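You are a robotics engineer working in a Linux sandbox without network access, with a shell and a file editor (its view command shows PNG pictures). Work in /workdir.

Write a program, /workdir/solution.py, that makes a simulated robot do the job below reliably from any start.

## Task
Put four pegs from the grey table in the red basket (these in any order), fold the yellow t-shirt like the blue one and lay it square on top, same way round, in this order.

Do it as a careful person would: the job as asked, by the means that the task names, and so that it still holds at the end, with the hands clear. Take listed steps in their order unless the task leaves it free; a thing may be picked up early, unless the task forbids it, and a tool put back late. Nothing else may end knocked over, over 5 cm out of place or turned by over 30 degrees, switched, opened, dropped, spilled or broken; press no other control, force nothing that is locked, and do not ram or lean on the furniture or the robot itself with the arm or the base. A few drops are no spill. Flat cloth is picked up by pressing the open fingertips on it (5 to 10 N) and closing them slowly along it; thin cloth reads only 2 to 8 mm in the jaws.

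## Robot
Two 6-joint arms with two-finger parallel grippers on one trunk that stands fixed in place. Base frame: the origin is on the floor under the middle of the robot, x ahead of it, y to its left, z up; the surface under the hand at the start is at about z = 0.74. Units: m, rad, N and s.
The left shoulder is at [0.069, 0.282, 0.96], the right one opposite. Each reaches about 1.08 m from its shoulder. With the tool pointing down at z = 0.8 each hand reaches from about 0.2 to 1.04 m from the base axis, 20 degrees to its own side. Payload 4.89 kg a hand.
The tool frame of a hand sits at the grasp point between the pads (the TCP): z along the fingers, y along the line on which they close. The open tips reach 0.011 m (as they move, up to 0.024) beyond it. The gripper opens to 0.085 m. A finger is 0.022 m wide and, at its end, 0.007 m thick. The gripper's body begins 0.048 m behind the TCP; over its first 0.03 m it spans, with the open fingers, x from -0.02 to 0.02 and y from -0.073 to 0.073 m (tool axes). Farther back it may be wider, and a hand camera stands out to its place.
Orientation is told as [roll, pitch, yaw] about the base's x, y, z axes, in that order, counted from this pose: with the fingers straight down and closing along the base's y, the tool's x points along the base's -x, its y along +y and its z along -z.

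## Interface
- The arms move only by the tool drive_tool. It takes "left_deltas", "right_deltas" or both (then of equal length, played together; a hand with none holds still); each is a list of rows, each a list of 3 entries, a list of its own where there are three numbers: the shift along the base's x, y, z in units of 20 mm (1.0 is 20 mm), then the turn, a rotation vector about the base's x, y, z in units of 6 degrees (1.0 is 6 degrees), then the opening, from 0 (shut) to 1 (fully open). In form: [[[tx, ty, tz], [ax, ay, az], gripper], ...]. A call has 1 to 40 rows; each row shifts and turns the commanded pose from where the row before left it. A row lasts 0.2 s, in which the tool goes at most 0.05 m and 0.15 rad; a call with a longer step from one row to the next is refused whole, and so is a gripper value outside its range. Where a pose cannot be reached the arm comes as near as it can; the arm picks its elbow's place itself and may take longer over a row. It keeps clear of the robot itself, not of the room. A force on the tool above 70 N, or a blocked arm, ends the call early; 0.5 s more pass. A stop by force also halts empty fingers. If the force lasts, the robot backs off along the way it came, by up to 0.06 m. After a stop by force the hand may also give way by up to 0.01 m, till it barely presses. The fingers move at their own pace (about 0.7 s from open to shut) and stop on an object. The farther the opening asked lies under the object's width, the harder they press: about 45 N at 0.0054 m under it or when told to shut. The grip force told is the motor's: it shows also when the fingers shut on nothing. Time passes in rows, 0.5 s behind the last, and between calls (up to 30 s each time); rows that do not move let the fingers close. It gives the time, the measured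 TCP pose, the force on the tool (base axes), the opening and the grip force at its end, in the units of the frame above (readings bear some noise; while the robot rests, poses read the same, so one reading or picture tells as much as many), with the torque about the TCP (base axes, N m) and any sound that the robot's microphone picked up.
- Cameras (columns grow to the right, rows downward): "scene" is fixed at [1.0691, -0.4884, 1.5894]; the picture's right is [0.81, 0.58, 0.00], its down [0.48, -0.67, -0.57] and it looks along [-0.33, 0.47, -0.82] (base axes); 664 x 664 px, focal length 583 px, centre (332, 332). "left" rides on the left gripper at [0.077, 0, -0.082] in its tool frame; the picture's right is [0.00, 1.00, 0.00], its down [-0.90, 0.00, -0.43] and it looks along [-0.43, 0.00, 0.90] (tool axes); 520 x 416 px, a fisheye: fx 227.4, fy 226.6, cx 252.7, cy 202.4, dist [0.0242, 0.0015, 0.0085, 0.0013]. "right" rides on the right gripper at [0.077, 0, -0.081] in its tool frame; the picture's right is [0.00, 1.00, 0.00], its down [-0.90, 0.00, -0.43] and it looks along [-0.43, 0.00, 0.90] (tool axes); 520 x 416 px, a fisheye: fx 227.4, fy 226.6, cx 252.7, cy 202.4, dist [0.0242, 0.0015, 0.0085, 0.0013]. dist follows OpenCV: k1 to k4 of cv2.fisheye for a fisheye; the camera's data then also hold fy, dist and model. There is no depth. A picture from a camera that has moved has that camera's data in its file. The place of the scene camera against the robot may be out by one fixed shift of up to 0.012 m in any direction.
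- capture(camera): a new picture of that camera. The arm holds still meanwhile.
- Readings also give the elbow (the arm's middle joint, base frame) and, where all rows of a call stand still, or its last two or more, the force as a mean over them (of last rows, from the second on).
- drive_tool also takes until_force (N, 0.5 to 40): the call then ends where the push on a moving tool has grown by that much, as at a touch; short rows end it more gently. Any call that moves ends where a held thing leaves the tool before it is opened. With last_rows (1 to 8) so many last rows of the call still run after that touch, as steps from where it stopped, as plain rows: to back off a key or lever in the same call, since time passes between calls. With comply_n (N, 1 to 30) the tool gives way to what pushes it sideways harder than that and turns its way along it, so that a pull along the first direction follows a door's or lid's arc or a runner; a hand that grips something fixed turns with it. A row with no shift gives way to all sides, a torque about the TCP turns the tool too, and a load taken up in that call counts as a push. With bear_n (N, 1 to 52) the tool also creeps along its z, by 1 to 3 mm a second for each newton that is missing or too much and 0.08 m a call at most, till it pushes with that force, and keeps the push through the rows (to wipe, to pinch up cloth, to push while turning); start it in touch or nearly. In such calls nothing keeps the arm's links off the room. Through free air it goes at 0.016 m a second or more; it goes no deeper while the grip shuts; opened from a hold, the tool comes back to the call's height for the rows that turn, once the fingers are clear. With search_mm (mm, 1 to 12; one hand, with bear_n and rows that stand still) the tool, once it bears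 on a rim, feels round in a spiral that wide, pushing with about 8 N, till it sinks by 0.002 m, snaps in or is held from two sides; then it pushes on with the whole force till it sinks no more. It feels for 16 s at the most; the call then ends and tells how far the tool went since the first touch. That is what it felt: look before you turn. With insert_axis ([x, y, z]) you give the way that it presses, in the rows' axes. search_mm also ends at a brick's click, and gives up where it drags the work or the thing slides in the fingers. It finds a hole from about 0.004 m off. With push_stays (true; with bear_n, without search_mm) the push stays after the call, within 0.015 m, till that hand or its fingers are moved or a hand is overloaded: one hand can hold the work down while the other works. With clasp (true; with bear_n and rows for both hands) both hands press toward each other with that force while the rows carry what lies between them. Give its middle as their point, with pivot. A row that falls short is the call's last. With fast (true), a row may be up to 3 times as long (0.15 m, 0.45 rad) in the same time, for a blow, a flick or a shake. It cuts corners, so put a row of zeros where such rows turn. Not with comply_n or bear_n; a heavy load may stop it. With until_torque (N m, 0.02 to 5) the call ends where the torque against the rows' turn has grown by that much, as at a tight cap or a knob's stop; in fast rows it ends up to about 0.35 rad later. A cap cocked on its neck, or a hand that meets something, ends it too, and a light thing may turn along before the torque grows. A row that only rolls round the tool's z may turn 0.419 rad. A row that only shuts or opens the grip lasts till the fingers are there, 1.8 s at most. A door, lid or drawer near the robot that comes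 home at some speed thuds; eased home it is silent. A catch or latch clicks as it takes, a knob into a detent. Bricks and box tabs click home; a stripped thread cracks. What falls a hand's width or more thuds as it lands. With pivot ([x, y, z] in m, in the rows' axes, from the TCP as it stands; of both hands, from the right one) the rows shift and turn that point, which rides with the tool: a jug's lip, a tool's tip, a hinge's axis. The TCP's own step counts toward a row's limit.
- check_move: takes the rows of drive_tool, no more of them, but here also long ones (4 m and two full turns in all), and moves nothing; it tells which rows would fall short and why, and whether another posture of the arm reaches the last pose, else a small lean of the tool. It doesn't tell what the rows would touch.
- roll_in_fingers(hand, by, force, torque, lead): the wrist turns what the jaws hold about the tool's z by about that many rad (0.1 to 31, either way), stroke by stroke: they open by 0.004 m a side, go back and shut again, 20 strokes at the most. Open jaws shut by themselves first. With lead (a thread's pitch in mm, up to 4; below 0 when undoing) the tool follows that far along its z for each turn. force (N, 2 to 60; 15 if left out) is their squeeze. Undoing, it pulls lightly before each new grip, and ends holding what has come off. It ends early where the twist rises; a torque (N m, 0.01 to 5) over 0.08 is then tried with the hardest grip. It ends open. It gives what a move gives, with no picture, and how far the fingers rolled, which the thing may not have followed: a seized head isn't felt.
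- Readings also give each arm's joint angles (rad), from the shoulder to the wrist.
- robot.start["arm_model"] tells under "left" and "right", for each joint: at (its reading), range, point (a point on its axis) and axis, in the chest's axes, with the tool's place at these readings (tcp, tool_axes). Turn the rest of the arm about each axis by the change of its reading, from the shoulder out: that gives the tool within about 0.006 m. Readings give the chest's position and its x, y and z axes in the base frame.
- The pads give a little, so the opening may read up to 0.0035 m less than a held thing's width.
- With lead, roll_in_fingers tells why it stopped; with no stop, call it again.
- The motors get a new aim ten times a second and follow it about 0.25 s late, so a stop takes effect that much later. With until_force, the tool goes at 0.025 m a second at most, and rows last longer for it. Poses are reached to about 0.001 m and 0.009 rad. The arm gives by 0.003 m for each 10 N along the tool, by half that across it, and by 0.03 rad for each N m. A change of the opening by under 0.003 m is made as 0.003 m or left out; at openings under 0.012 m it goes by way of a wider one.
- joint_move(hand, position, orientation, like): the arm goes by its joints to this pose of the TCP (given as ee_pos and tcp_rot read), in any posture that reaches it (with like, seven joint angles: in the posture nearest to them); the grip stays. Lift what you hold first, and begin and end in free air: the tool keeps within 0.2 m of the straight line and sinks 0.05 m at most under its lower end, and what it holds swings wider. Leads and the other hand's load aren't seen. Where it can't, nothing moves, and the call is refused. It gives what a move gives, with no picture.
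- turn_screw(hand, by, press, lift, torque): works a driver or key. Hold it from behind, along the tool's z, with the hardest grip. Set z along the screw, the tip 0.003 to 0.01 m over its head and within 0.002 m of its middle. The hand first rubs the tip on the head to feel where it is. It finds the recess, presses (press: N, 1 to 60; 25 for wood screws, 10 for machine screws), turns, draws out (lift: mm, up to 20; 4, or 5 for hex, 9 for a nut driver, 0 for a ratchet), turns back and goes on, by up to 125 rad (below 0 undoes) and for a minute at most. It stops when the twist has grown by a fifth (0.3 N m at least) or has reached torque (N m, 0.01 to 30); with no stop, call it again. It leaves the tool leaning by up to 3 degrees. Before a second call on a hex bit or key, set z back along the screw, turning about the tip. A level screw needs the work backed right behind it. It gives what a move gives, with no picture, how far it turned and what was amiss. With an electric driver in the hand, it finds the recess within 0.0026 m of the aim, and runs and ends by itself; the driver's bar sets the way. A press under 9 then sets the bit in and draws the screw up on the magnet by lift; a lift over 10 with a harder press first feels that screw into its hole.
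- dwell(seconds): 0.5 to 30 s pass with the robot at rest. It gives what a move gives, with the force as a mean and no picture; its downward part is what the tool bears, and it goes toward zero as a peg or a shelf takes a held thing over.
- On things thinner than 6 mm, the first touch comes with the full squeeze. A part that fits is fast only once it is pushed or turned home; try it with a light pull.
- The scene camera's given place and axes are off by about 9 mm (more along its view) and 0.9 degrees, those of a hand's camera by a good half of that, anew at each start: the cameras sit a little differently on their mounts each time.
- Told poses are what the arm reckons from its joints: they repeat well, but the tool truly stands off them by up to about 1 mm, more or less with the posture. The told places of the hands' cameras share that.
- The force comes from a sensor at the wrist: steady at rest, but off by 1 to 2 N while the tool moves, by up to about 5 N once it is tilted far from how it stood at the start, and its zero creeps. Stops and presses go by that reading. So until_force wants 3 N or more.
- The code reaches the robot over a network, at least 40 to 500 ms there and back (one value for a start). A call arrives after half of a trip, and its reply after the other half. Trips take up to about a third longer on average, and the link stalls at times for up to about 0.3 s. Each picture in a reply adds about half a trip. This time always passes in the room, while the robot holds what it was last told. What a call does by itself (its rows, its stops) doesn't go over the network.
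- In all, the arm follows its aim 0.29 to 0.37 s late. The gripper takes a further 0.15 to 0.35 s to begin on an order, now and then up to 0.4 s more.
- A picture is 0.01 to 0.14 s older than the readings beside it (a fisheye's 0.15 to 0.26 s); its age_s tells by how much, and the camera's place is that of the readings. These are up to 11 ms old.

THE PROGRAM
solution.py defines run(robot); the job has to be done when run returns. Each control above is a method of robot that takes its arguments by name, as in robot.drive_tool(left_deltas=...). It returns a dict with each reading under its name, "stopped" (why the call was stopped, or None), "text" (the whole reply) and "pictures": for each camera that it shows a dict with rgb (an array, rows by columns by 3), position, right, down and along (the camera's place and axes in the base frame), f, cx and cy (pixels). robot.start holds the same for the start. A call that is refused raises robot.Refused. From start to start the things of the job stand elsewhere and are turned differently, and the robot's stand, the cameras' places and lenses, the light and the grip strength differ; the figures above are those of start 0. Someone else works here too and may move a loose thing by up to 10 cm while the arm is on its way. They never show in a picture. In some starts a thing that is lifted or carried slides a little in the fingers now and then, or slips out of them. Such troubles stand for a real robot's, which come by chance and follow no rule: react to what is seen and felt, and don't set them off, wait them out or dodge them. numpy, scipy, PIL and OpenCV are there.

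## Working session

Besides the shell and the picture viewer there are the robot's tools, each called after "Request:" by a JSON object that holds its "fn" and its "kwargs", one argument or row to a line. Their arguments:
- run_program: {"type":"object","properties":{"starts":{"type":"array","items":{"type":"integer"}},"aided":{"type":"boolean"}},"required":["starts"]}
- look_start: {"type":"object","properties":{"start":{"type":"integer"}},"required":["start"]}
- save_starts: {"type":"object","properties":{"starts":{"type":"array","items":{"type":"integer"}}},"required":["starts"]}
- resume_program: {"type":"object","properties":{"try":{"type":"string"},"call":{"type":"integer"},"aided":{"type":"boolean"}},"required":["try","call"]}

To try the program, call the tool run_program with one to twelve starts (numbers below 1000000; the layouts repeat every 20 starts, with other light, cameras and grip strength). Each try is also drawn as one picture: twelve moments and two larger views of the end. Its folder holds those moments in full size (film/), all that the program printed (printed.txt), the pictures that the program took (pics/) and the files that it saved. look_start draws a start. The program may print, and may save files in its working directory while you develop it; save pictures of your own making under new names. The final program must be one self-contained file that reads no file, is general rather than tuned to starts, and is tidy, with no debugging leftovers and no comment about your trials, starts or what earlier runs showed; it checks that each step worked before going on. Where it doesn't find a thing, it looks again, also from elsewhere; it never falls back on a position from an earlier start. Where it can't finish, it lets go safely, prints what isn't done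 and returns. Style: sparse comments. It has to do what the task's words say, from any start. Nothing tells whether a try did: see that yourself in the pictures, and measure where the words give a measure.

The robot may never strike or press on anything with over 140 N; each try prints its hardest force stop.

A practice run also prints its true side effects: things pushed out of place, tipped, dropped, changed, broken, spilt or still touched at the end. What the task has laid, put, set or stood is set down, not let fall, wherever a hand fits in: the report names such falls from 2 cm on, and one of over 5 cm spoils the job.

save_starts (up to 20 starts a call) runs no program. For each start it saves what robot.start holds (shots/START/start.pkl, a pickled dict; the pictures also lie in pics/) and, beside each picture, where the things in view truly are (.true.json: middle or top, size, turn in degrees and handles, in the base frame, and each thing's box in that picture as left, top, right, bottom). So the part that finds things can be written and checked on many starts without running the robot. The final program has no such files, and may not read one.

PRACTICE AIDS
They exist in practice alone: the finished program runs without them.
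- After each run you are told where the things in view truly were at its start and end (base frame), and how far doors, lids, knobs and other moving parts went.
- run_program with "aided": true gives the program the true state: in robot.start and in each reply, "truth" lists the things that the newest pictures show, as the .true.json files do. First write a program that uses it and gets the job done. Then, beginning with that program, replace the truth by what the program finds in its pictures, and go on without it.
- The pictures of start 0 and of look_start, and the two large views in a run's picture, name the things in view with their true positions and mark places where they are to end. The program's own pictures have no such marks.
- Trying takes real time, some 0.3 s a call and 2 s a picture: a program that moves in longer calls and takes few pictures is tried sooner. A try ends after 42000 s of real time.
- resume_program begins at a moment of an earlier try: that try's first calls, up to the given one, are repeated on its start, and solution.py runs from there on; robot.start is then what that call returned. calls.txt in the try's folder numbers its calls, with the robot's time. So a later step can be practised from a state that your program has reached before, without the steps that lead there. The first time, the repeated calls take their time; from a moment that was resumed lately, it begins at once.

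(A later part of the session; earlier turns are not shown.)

View /workdir/pics/a.png

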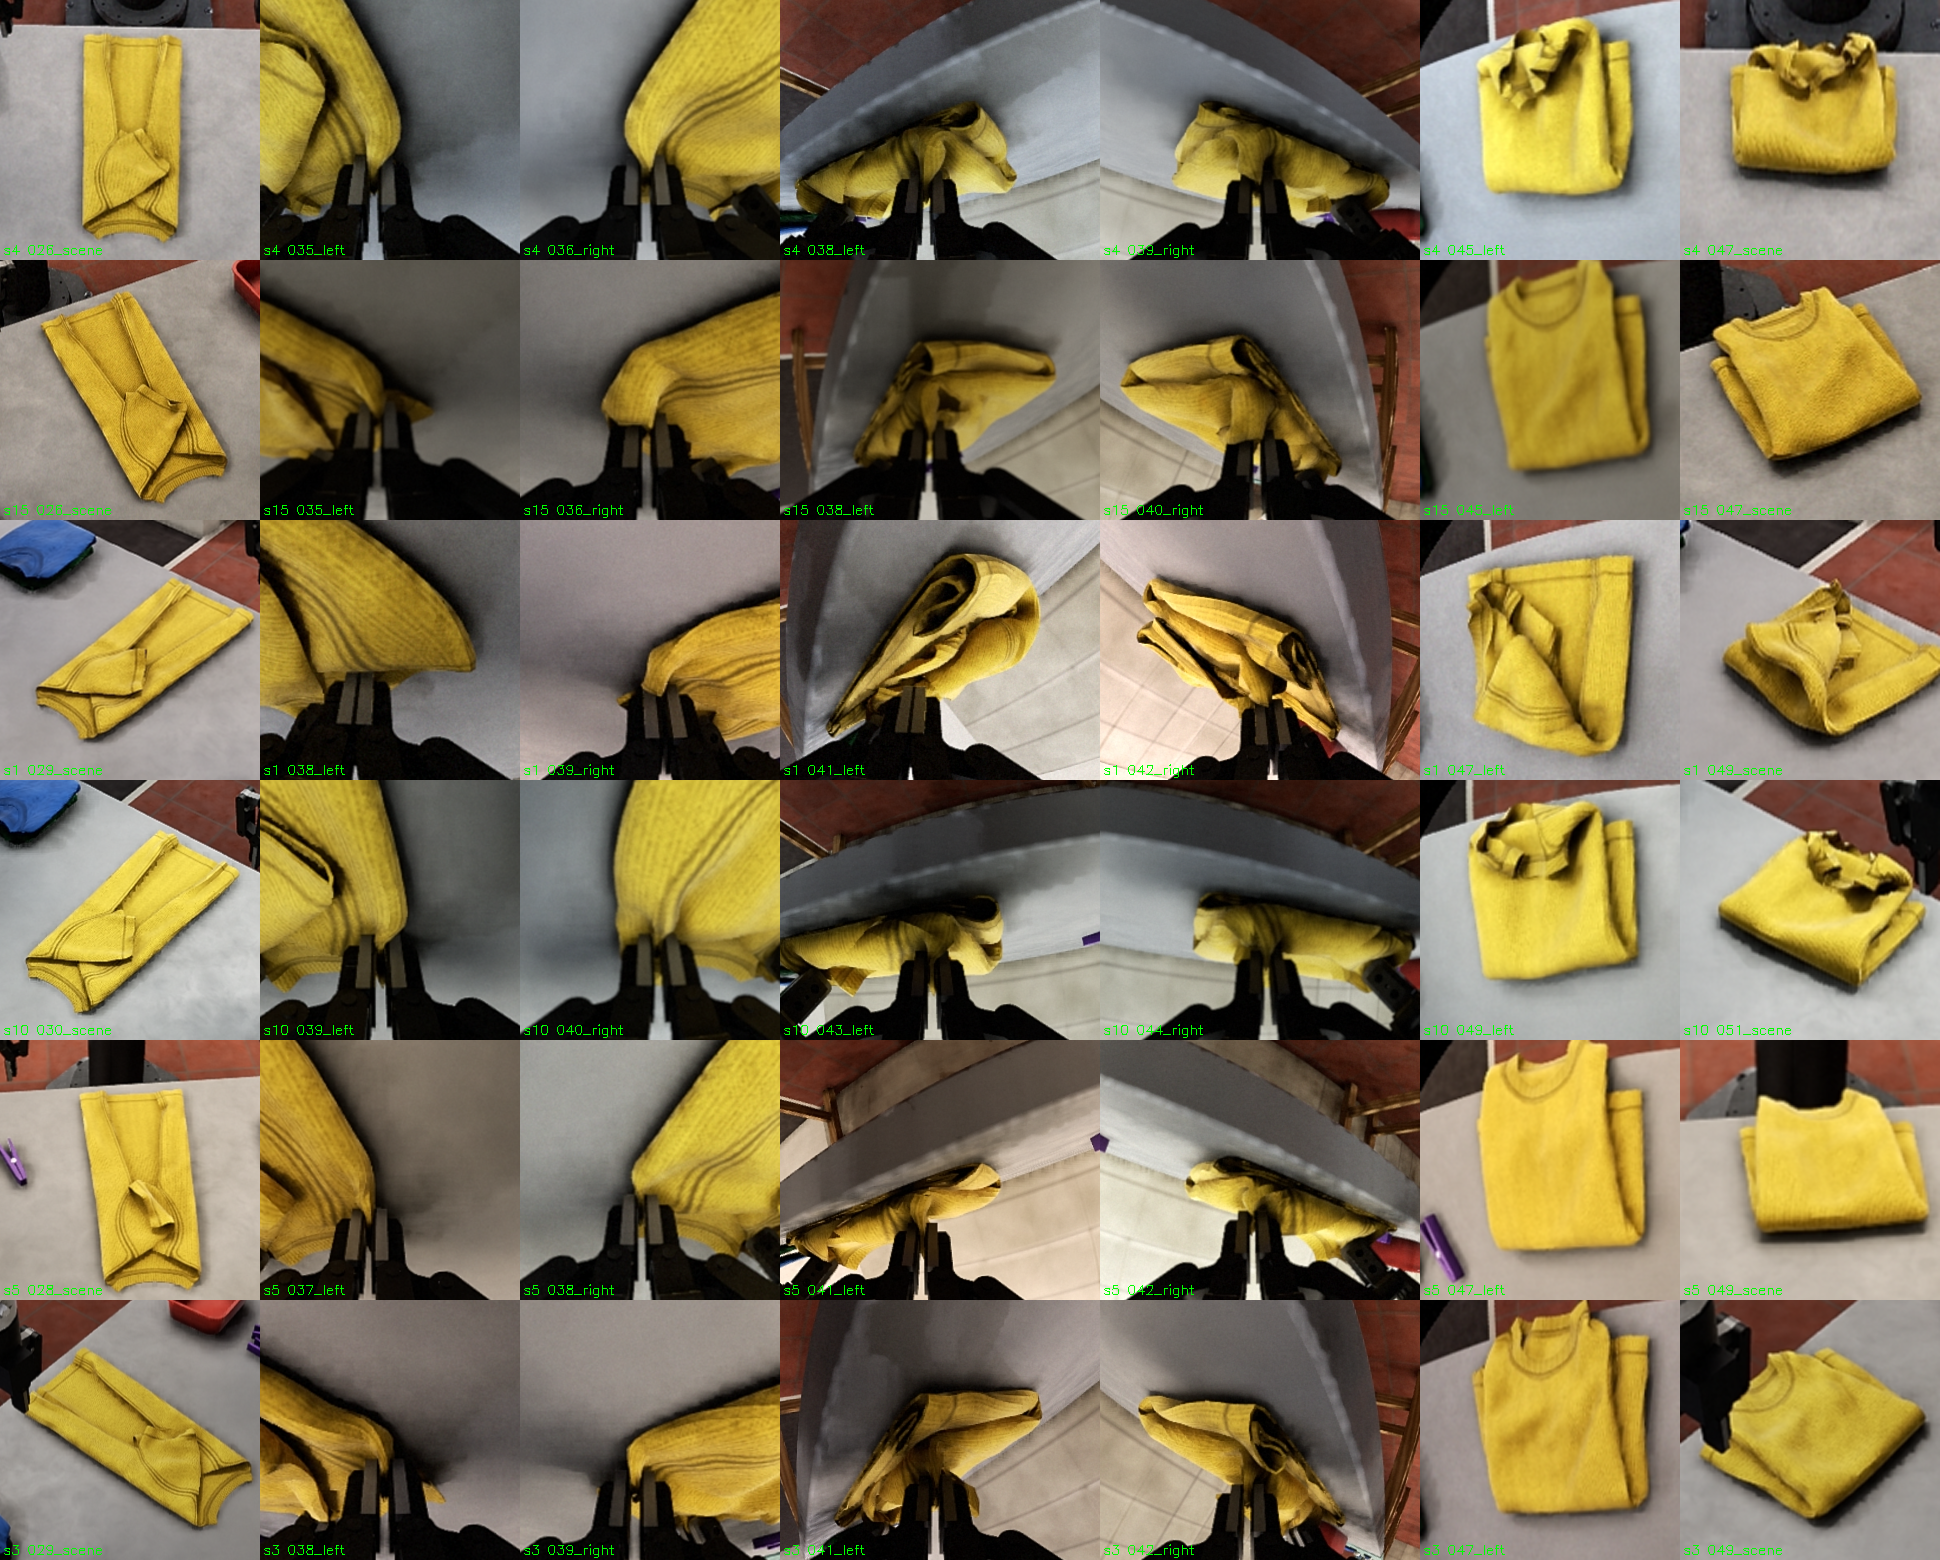

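```bash
cd /workdir; python3 dev/multi.py 005 15,3,4 290 13:130,80,390,320 14:170,120,350,300 16:160,60,360,300 18:120,40,400,320 20:120,40,400,320 22:120,40,400,320 25:120,40,400,320 27:t:0.795,0.58,0.86,-0.5,-0.24;  cp pics/a.png pics/b.png; python3 dev/multi.py 005 5 290 13:c:0.7,-0.05,0.75,0.16 15:c:0.7,-0.05,0.75,0.16 17:c:0.7,-0.05,0.75,0.16 19:c:0.7,-0.05,0.75,0.16 -1:t:0.76,0.56,0.86,-0.2,0.1; python3 -c "
import cv2,numpy as np
a,b=cv2.imread('pics/b.png'),cv2.imread('pics/a.png'); im=np.vstack([a,np.pad(b,((0,0),(0,a.shape[1]-b.shape[1]),(0,0)))]); cv2.imwrite('pics/a.png',cv2.resize(im,None,fx=2000/im.shape[1],fy=2000/im.shape[1],interpolation=cv2.INTER_AREA))"
```

```text
(no output)
```

View /workdir/pics/a.png

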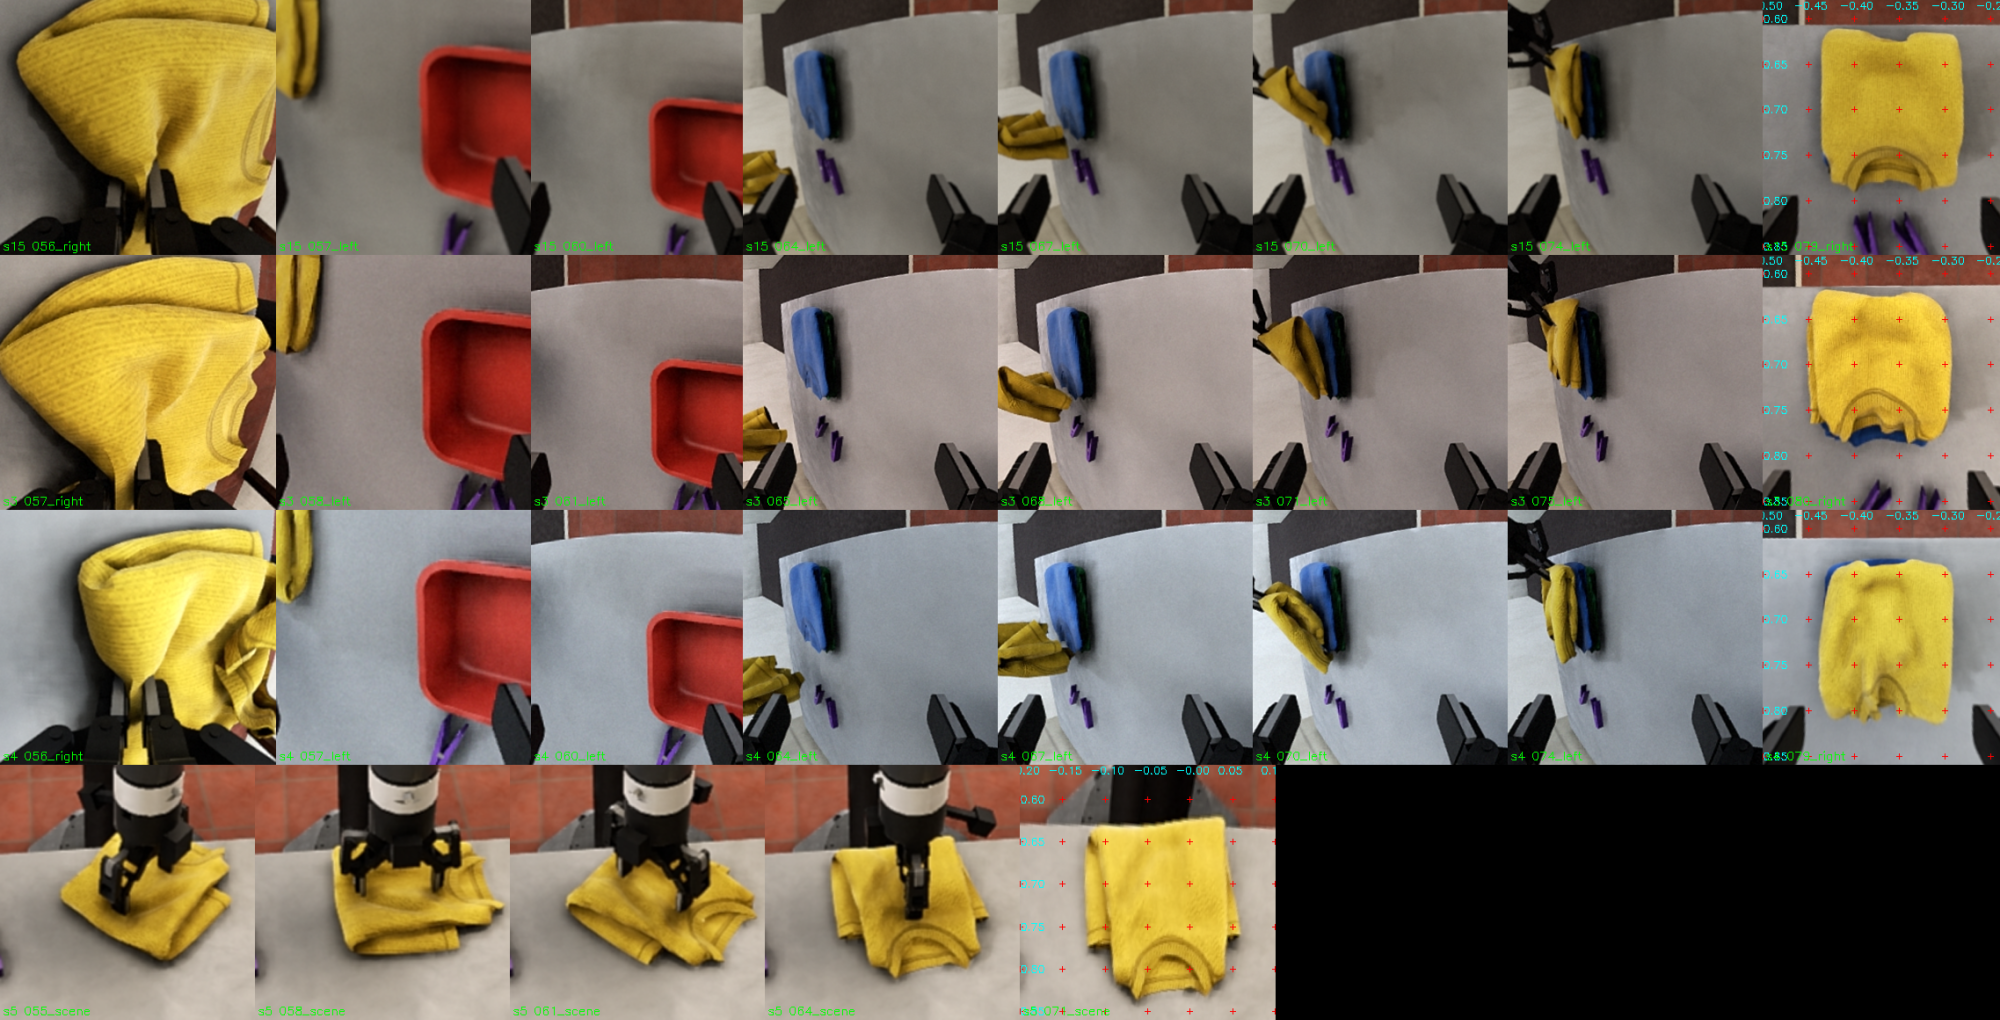

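```bash
cd /workdir; python3 dev/multi.py 005 15,3 420 27:120,0,400,260 28:c:0.72,-0.37,0.79,0.14 -2:c:0.72,-0.37,0.79,0.14 -1:c:0.72,-0.37,0.79,0.14; cat runs/005_start15/calls.txt | sed 's/ s drive_tool/d/; s/ s capture/c/' | tr '\n' ';'
```

```text
1 2.8d;2 4.3d;3 6.3d;4 7.5d;5 15.2d;6 18.3d;7 21.6d;8 23.8d;9 24.1c;10 27.2d;11 28.6d;12 30.5d;13 32.5d;14 40.3d;15 43.4d;16 46.7d;17 48.8d;18 49.0c;19 49.4c;20 49.8c;21 52.8d;22 54.1d;23 56.2d;24 57.3d;25 58.7d;26 67.1d;27 67.3c;28 67.7c;29 72.1d;30 72.3c;31 72.7c;32 73.1c;33 76.5d;34 79.5d;35 79.8c;36 80.2c;37 80.5c;38 84.0d;39 85.3d;40 87.2d;41 88.5d;42 89.6d;43 93.7d;44 94.0c;45 94.3c;46 97.1d;47 97.4c;48 97.8c;49 98.1c;50 104.0d;51 104.2c;52 104.6c;53 106.8d;54 107.0c;55 107.4c;56 109.4d;57 109.7c;58 110.0c;59 112.1d;60 112.3c;61 112.7c;62 113.1c;63 116.5d;64 120.0d;65 120.2c;66 120.6c;67 123.2d;68 123.4c;69 123.8c;70 124.2c;
```

View /workdir/pics/a.png

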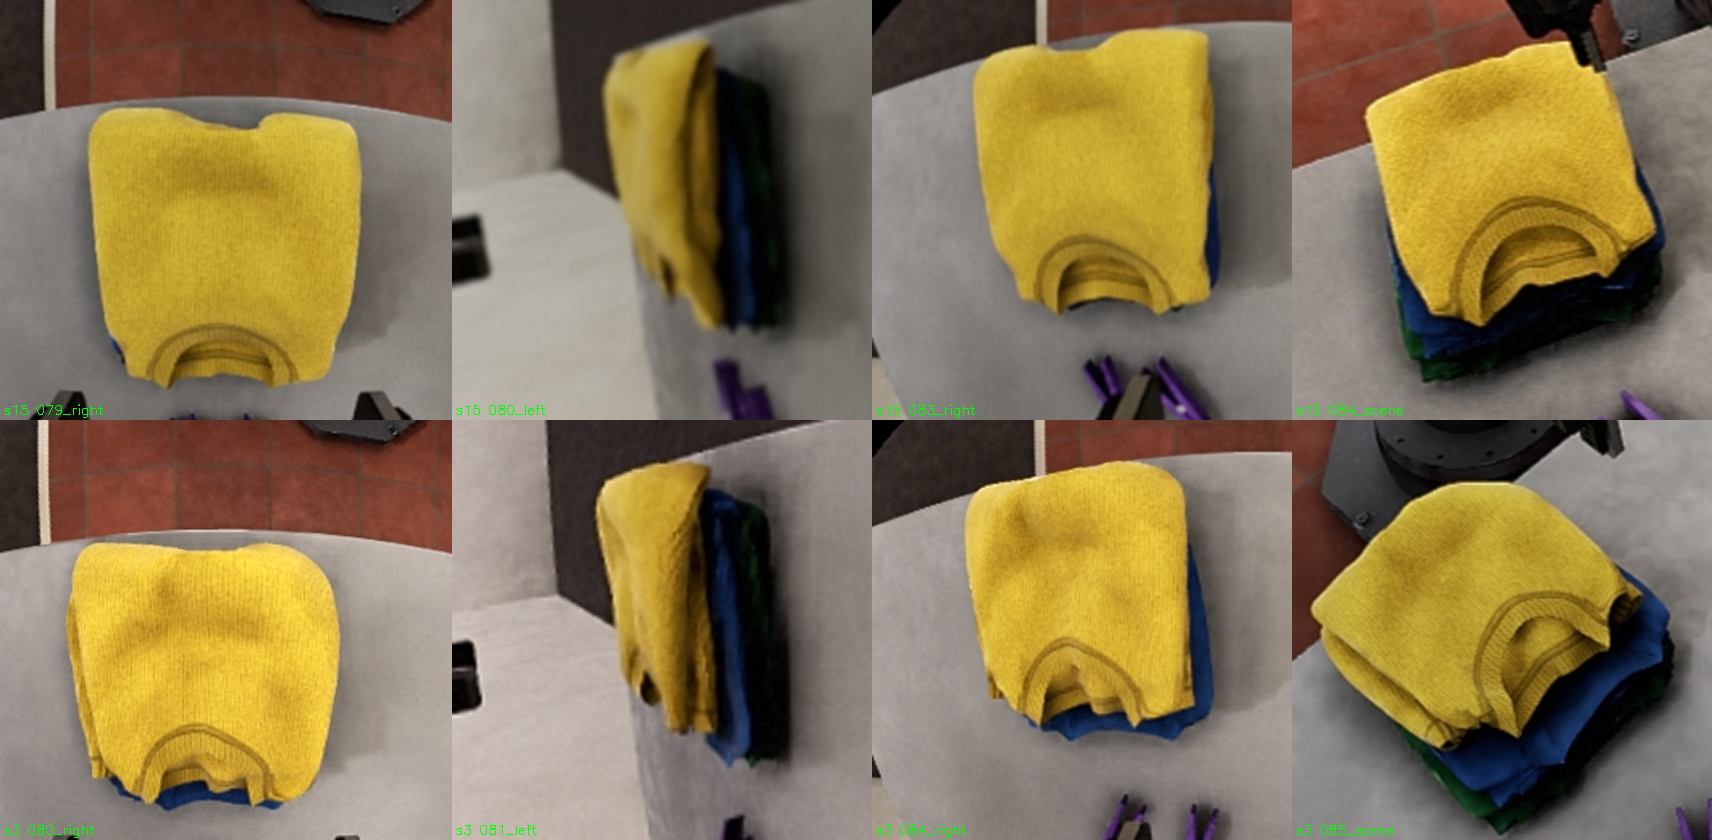

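```bash
cd /workdir; PER=2 python3 dev/multi.py 005 4,15,1,10,5,3 400 1:t:0.748,0.58,1.02,-0.2,0.1 3:t:0.748,0.58,1.02,-0.2,0.1 4:t:0.748,0.58,1.02,-0.2,0.1; for s in 4 15 1 10 5 3; do grep -m2 shirt runs/005_start$s/printed.txt | cut -c60-; grep -m2 pinched runs/005_start$s/printed.txt | cut -c15-; done | tr -d "'" | sed 's/own_corners//; s/lies_open//'
```

```text
, : [[0.63, -0.18, 0.742], [0.633, -0.002, 0.756], [0.877, -0.1, 0.758], [0.901, -0.254, 0.743]], : 0.78, neck: [0.97, -0.043, 0.742]}
3, : [[0.628, -0.091, 0.754], [0.633, -0.001, 0.756], [0.874, -0.103, 0.755], [0.881, 0.004, 0.761]], : 0.54, neck: [0.968, -0.049, 0.742]}
pinched: l p[0.8763 0.1292 0.7664] gap 0.0025 F[0.3 1.5 7.4] g20.9 r p[0.6422 0.0575 0.7662] gap 0.0040 F[0.7 0.8 1.6] g2.4
pinched: l p[ 0.6428 -0.1522  0.7671] gap 0.0045 F[ 0.5 -1.6  4.7] g4.1 r p[ 0.8755 -0.2248  0.7654] gap 0.0035 F[ 0.7 -1.1  4.5] g8.9
, : [[0.63, -0.179, 0.742], [0.631, 0.002, 0.755], [0.879, -0.104, 0.753], [0.9, -0.254, 0.743]], : 0.79, neck: [0.971, -0.044, 0.742]}
5, : [[0.629, -0.095, 0.757], [0.63, 0.001, 0.755], [0.878, -0.108, 0.752], [0.882, -0.003, 0.765]], : 0.55, neck: [0.97, -0.049, 0.742]}
pinched: l p[0.8755 0.129  0.7651] gap 0.0036 F[-0.3  0.7  3.5] g3.8 r p[0.6434 0.0585 0.7664] gap 0.0039 F[0.9 1.1 2.2] g4.1
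pinched: l p[ 0.6439 -0.153   0.7664] gap 0.0048 F[-0.4 -1.2  2.9] g5.4 r p[ 0.8751 -0.2237  0.7656] gap 0.0048 F[ 0.1 -1.1  4.2] g7.7
, : [[0.629, -0.181, 0.742], [0.634, 0.004, 0.755], [0.894, -0.067, 0.776], [0.899, -0.257, 0.743]], : 0.82, neck: [0.971, -0.048, 0.742]}
, : [[0.628, -0.102, 0.752], [0.633, 0.005, 0.755], [0.893, -0.07, 0.758], [0.882, 0.0, 0.76]], : 0.56, neck: [0.967, -0.058, 0.742]}
pinched: l p[0.8748 0.1278 0.7652] gap 0.0068 F[0.2 1.5 3.6] g2.2 r p[0.6431 0.0584 0.7662] gap 0.0024 F[0.7 0.9 5.1] g22.9
pinched: l p[ 0.6418 -0.1534  0.7664] gap 0.0036 F[ 0.  -0.6  2.9] g14.4 r p[ 0.8744 -0.2253  0.7684] gap 0.0036 F[-1.1 -0.7 -0.5] g22.7
3, : [[0.63, -0.18, 0.742], [0.631, 0.001, 0.756], [0.878, -0.105, 0.755], [0.901, -0.255, 0.743]], : 0.79, neck: [0.972, -0.046, 0.742]}
3, : [[0.63, -0.094, 0.755], [0.631, 0.002, 0.756], [0.878, -0.108, 0.752], [0.882, 0.0, 0.761]], : 0.55, neck: [0.971, -0.051, 0.742]}
pinched: l p[0.8752 0.1291 0.7658] gap 0.0023 F[0.1 1.2 3.8] g21.0 r p[0.643  0.0582 0.7661] gap 0.0049 F[0.3 0.7 2.1] g3.8
pinched: l p[ 0.6446 -0.1528  0.7675] gap 0.0043 F[0.1 0.6 0.2] g3.6 r p[ 0.8749 -0.2239  0.7687] gap 0.0049 F[0.3 0.1 0.1] g2.7
, : [[0.628, -0.179, 0.742], [0.634, 0.005, 0.752], [0.876, -0.1, 0.756], [0.898, -0.255, 0.743]], : 0.8, neck: [0.97, -0.046, 0.742]}
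7, : [[0.627, -0.093, 0.755], [0.635, 0.004, 0.752], [0.873, -0.105, 0.754], [0.902, -0.038, 0.766]], : 0.54, neck: [0.969, -0.056, 0.742]}
pinched: l p[0.8754 0.1291 0.7666] gap 0.0024 F[ 0.2 -1.1  1.6] g41.2 r p[0.6432 0.0586 0.7678] gap 0.0024 F[ 0.   0.3 -0.5] g40.4
pinched: l p[ 0.643  -0.1507  0.7672] gap 0.0032 F[-0.2 -0.4  0.3] g40.8 r p[ 0.8748 -0.2229  0.7713] gap 0.0046 F[ 0.3 -0.2  0.5] g5.9
, : [[0.629, -0.181, 0.742], [0.632, 0.012, 0.757], [0.87, -0.1, 0.755], [0.9, -0.256, 0.743]], : 0.81, neck: [0.97, -0.046, 0.742]}
, : [[0.63, -0.093, 0.757], [0.631, 0.009, 0.756], [0.868, -0.105, 0.753], [0.88, -0.006, 0.764]], : 0.56, neck: [0.968, -0.054, 0.742]}
pinched: l p[0.8733 0.1279 0.7665] gap 0.0023 F[ 0.6 -0.4  1.7] g32.2 r p[0.6441 0.0566 0.7667] gap 0.0023 F[0.8 0.2 1.2] g31.5
pinched: l p[ 0.6423 -0.1547  0.7666] gap 0.0040 F[ 0.7 -1.5  5.8] g4.9 r p[ 0.8748 -0.226   0.7657] gap 0.0023 F[0.8 0.2 4.6] g31.5
```

View /workdir/pics/a.png

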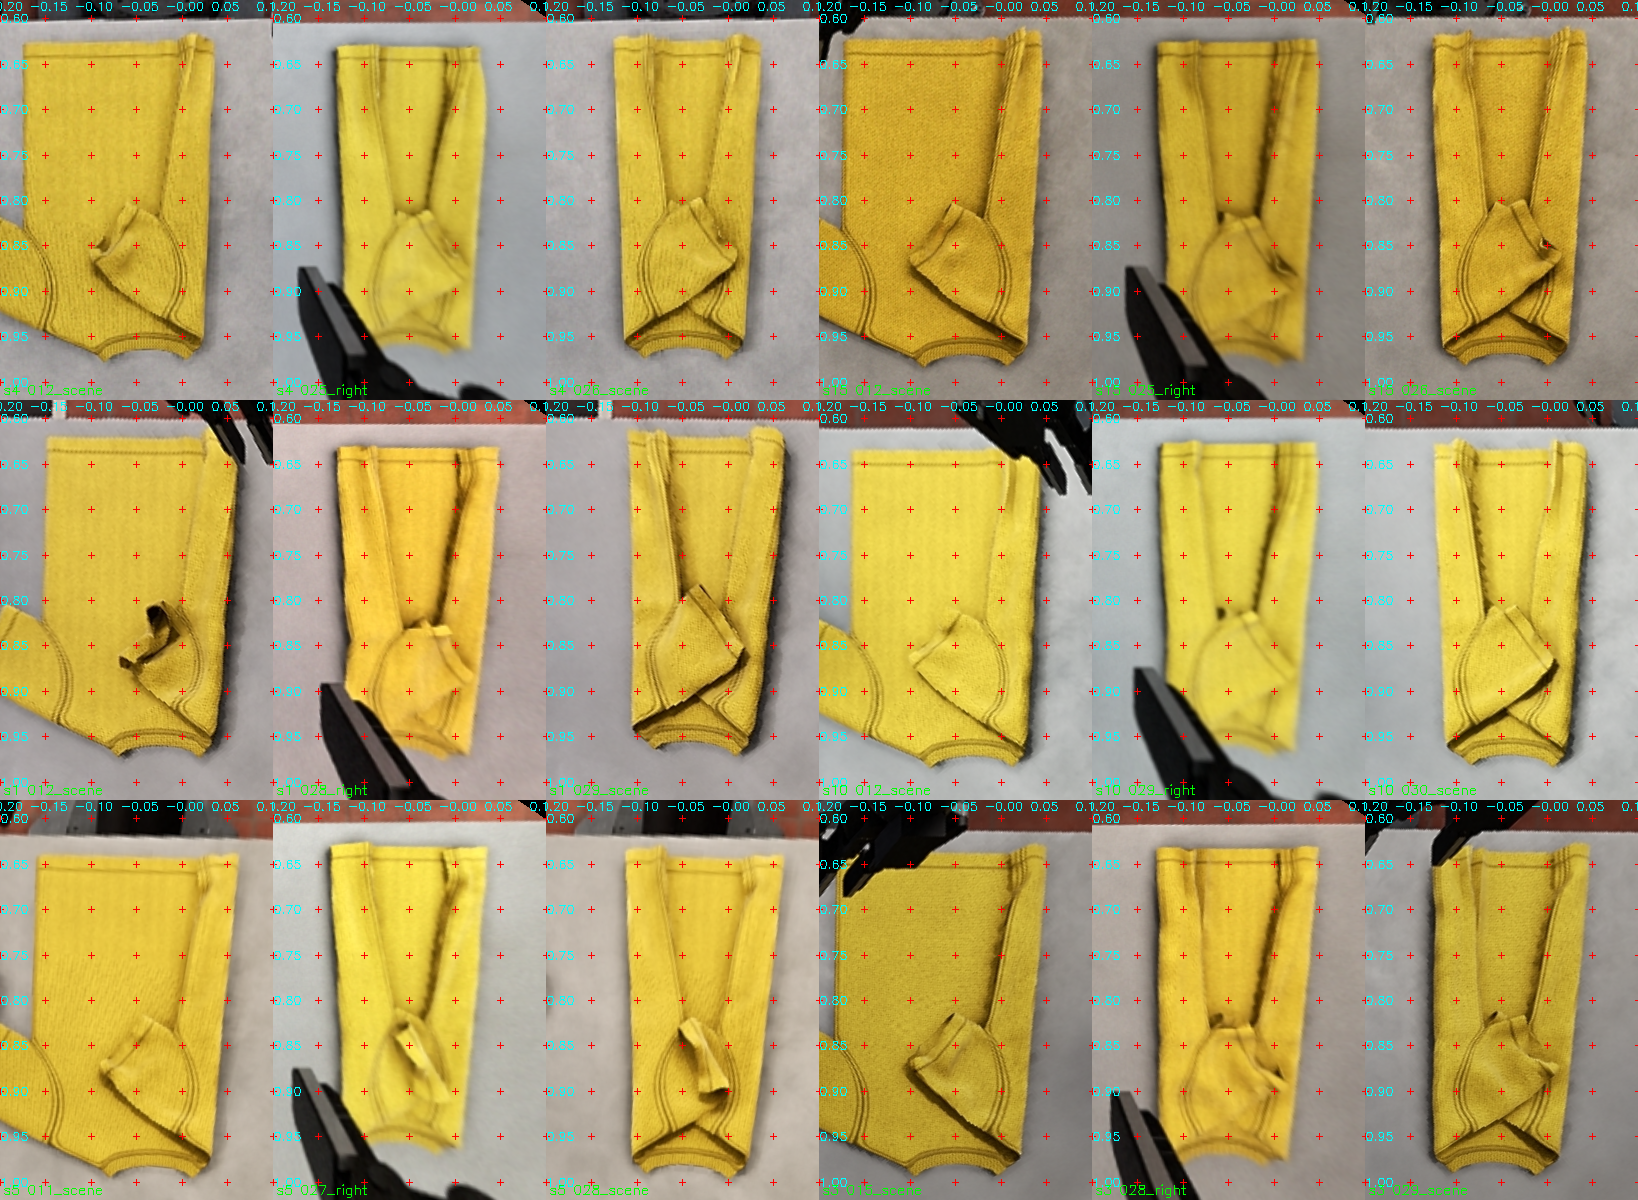

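```bash
cd /workdir; ls; ls dev runs; wc -l dev/*.py; cat dev/lib.py dev/cam.py dev/cl.py
```

```text
dev
pics
runs
shots
solution.py
start0
dev:
cam.py
cl.py
e1.py
e2.py
e3.py
lib.py
mock.py
mock3.py
mont.py
multi.py
tv.py

runs:
002_start0
003_start1
004_start15
004_start4
005_start1
005_start10
005_start15
005_start3
005_start4
005_start5
   21 dev/cam.py
   81 dev/cl.py
   25 dev/e1.py
   35 dev/e2.py
  117 dev/e3.py
  113 dev/lib.py
   54 dev/mock.py
    7 dev/mock3.py
   20 dev/mont.py
   28 dev/multi.py
   23 dev/tv.py
  524 total
import time
import numpy as np
import cv2
from scipy.spatial.transform import Rotation as Rot

HANDS = ("left", "right")
DOWN = np.diag([-1.0, 1.0, -1.0])
FULL = 0.085
Z = np.array([0.0, 0.0, 1.0])


def vec(*a):
    return np.array(a, float)


def turn(axis, deg):
    axis = np.asarray(axis, float)
    return Rot.from_rotvec(axis / np.linalg.norm(axis) * np.radians(deg)).as_matrix()


def ori(yaw=0.0, pitch=0.0, roll=0.0):
    """pitch>0: fingers point to +x ; roll>0: fingers point to +y (before yaw)"""
    return turn(Z, yaw) @ turn([1, 0, 0], roll) @ turn([0, 1, 0], -pitch) @ DOWN


def tip(gap):
    """how far the finger ends reach beyond the TCP"""
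    return float(np.interp(gap, [0, 0.02, 0.04, 0.06, 0.085], [0.024, 0.0242, 0.0225, 0.019, 0.011]))


class Rig:
    def __init__(self, robot):
        self.robot = robot
        self.t0 = time.time()
        self.truth = robot.start.get('truth')
        self.p, self.R, self.g = {}, {}, {}
        self.take(robot.start)
        for h in HANDS:
            self.g[h] = self.gap(h) if self.r[h + "_grasp_force"] < 5 else 0.0

    def take(self, r):
        self.r = r
        for h in HANDS:
            self.p[h] = np.array(r[h + "_ee_pos"], float)
            self.R[h] = Rot.from_euler("xyz", r[h + "_tcp_rot"]).as_matrix() @ DOWN

    def gap(self, h):
        return self.r[h + "_finger_gap"]

    def force(self, h):
        return np.array(self.r[h + "_ft_force"])

    def rows(self, h, poses):
        p, R, out = self.p[h], self.R[h], []
        for q, S, g in poses:
            w = Rot.from_matrix(S @ R.T).as_rotvec()
            out.append([((q - p) / 0.02).tolist(), (np.degrees(w) / 6).tolist(), float(np.clip(g / FULL, 0, 1))])
            p, R = q, S
        return out

    def play(self, tracks, **opt):
        n = len(next(iter(tracks.values())))
        for i in range(0, n, 40):
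            args = {h + "_deltas": self.rows(h, t[i:i + 40]) for h, t in tracks.items()}
            r = self.robot.drive_tool(**args, **opt)
            self.take(r)
            for h, t in tracks.items():
                self.g[h] = t[i:i + 40][-1][2]
            odd = {k: v for k, v in r.items() if "reach" in k or "short" in k or (k == "stopped" and v)}
            if odd and not opt.get("until_force"):
                print("   !", r["clock"], odd)
            if r["stopped"]:
                break
        return r

    def track(self, ways, step=0.03, ang=0.12, n_min=1):
        """ways: hand -> list of (p,R,g) waypoints (None keeps); equal lengths"""
        cur = {h: (self.p[h], self.R[h], self.g[h]) for h in ways}
        out = {h: [] for h in ways}
        for k in range(len(next(iter(ways.values())))):
            nxt, n = {}, n_min
            for h in ways:
                w = tuple(ways[h][k]) + (None,) * 3
                nxt[h] = [cur[h][i] if w[i] is None else w[i] for i in range(3)]
                nxt[h][0] = np.asarray(nxt[h][0], float)
                a = Rot.from_matrix(nxt[h][1] @ cur[h][1].T).magnitude()
                n = max(n, int(np.ceil(np.linalg.norm(nxt[h][0] - cur[h][0]) / step)), int(np.ceil(a / ang)))
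            for h in ways:
                w = Rot.from_matrix(nxt[h][1] @ cur[h][1].T).as_rotvec()
                for t in np.arange(1, n + 1) / n:
                    out[h].append((cur[h][0] + t * (nxt[h][0] - cur[h][0]), Rot.from_rotvec(w * t).as_matrix() @ cur[h][1], cur[h][2] + t * (nxt[h][2] - cur[h][2])))
            cur = nxt
        return out

    def go(self, ways, step=0.04, ang=0.14, n_min=1, **opt):
        ways = {h: (w if isinstance(w, list) else [w]) for h, w in ways.items()}
        return self.play(self.track(ways, step, ang, n_min), **opt)

    def snap(self, *cams):
        out = []
        for c in cams:
            r = self.robot.capture(camera=c)
            out.append(r["pictures"][c])
            self.truth = r.get("truth")
        return out

    def say(self, tag):
        print(f"{self.r['clock']:6.1f} [{time.time()-self.t0:.0f}s] {tag}:", *[f"{h[0]} p{np.round(self.p[h], 4)} gap {self.gap(h):.4f} F{self.force(h)} g{self.r[h + '_grasp_force']}" for h in HANDS])

    def shirt(self):
        for t in self.truth or []:
            if t["name"] == "yellow t-shirt":
                print("     shirt", {k: v for k, v in t.items() if k not in ("name", "box", "corners")})


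def project(pic, pts):
    d = np.asarray(pts, float) - np.asarray(pic["position"])
    x, y, z = d @ np.asarray(pic["right"]), d @ np.asarray(pic["down"]), d @ np.asarray(pic["along"])
    if pic.get("model") == "fisheye":
        r = np.maximum(np.hypot(x, y), 1e-9)
        a = np.arctan2(r, z)
        k = pic["dist"]
        s = a * (1 + k[0] * a**2 + k[1] * a**4 + k[2] * a**6 + k[3] * a**8) / r
        s = np.where(a < 1.08, s, np.nan)
    else:
        s = 1 / np.where(z > 0.01, z, np.nan)
    return np.stack([pic["cx"] + pic["f"] * s * x, pic["cy"] + pic.get("fy", pic["f"]) * s * y], -1)


def top_view(pic, z, box=(0.5, 1.1, -0.55, 0.45), res=0.001):
    """rows: x growing downward, columns: y growing to the right"""
    X, Y = np.meshgrid(np.arange(box[0], box[1], res), np.arange(box[2], box[3], res), indexing="ij")
    uv = np.nan_to_num(project(pic, np.stack([X, Y, np.full_like(X, z)], -1)) - 0.5, nan=-99).astype(np.float32)
    return cv2.remap(np.ascontiguousarray(pic["rgb"]), uv[..., 0], uv[..., 1], cv2.INTER_LINEAR)

T = 0.74


def flat(deg):
    return vec(np.cos(np.radians(deg)), np.sin(np.radians(deg)), 0)


def lean(R, toward, deg):
    """tilts the tool so that the fingers point toward a level direction"""
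    return turn(np.cross(toward, Z), deg) @ R if deg else R


def by_inner(c, n, R, gap):
    """TCP that puts the inner finger's end at c (z: its lowest corner)"""
    out = R[:, 1] * np.sign(R[:, 1] @ n)
    return c + out * gap / 2 - tip(gap) * R[:, 2] + Z * 0.011 * abs(R[2, 0])


def pinch(g, spec, w=0.032, press=7.0, thick=0.0025, l0=5, l1=5, lift=0.008):
    """spec: hand -> (place of the outer finger, outward direction, orientation)"""
    c = {h: vec(*(e - n * w)[:2], T + thick) for h, (e, n, R) in spec.items()}

    def pose(h, k, up=0.0):
        e, n, R = spec[h]
        S = lean(R, -n, l1 + (l0 - l1) * k / w)
        return by_inner(c[h] + up * Z, n, S, max(k, 0.004)), S, k
    g.go({h: pose(h, w, 0.05) for h in spec})
    f0 = {h: g.force(h)[2] for h in spec}
    for h in spec:
        c[h][2] -= 0.001
    g.go({h: [pose(h, w, 0.012), pose(h, w, 0.006), pose(h, w, 0.002), pose(h, w)] for h in spec}, step=0.02)
    for _ in range(4):
        f = {h: g.force(h)[2] - f0[h] for h in spec}
        g.say("pressing")
        if all(abs(v - press) < 3 for v in f.values()):
            break
        dz = {h: -np.clip((press - f[h]) * 0.0003, -0.004, 0.004) for h in spec}
        for h in spec:
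            c[h][2] += dz[h]
        g.go({h: pose(h, w) for h in spec})
    print("   inner z", {h: round(c[h][2] - T, 4) for h in c})
    gaps = list(np.linspace(w, 0, int(w / 0.005) + 1)[1:])
    g.play({h: [pose(h, k) for k in gaps] + [pose(h, 0, 0.0006), pose(h, 0, 0.0012), pose(h, 0, 0.0018), pose(h, 0, lift)] for h in spec})
    g.say("pinched")
    return {h: g.p[h] + tip(0) * g.R[h][:, 2] for h in spec}


def arc(g, tips, ends, rots, n=12, rise=0.9, power=1.0):
    tr = {}
    for h in tips:
        a, b, R0 = tips[h], ends[h], g.R[h]
        w = Rot.from_matrix(rots[h] @ R0.T).as_rotvec()
        rho = np.linalg.norm((b - a)[:2]) / 2
        tr[h] = []
        for t in np.arange(1, n + 1) / n:
            R = Rot.from_rotvec(w * t).as_matrix() @ R0
            s = (1 - np.cos(np.pi * t)) / 2
            q = a + s * (b - a) + Z * rise * rho * abs(np.sin(np.pi * t)) ** power
            tr[h].append((q - tip(0) * R[:, 2], R, 0.0))
    g.play(tr)


def release(g, hands, onward, w=0.022):
    tr = {}
    for h in hands:
        p, R = g.p[h], g.R[h]
        tr[h] = [(p + onward * a + Z * b, R, w) for a, b in [(0.0005, 0), (0.001, 0), (0.0015, 0), (0.002, 0), (0.008, 0.002), (0.018, 0.008), (0.024, 0.025), (0.026, 0.05), (0.026, 0.08)]]
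    g.play(tr)


def yellow(rgb):
    r, gr, b = (rgb[..., i].astype(float) for i in range(3))
    return (b < 0.55 * gr) & (gr > 0.62 * r) & (r > 0.9 * gr) & (gr > 50)


def cloud(pic, z, box=(0.6, 1.05, -0.3, 0.2)):
    m = cv2.morphologyEx(yellow(top_view(pic, z, box)).astype(np.uint8), cv2.MORPH_OPEN, np.ones((3, 3)))
    k, lab, st, _ = cv2.connectedComponentsWithStats(m)
    i, j = np.nonzero(lab == 1 + np.argmax(st[1:, 4]))
    return np.stack([box[0] + i * 0.001, box[2] + j * 0.001], 1)
```

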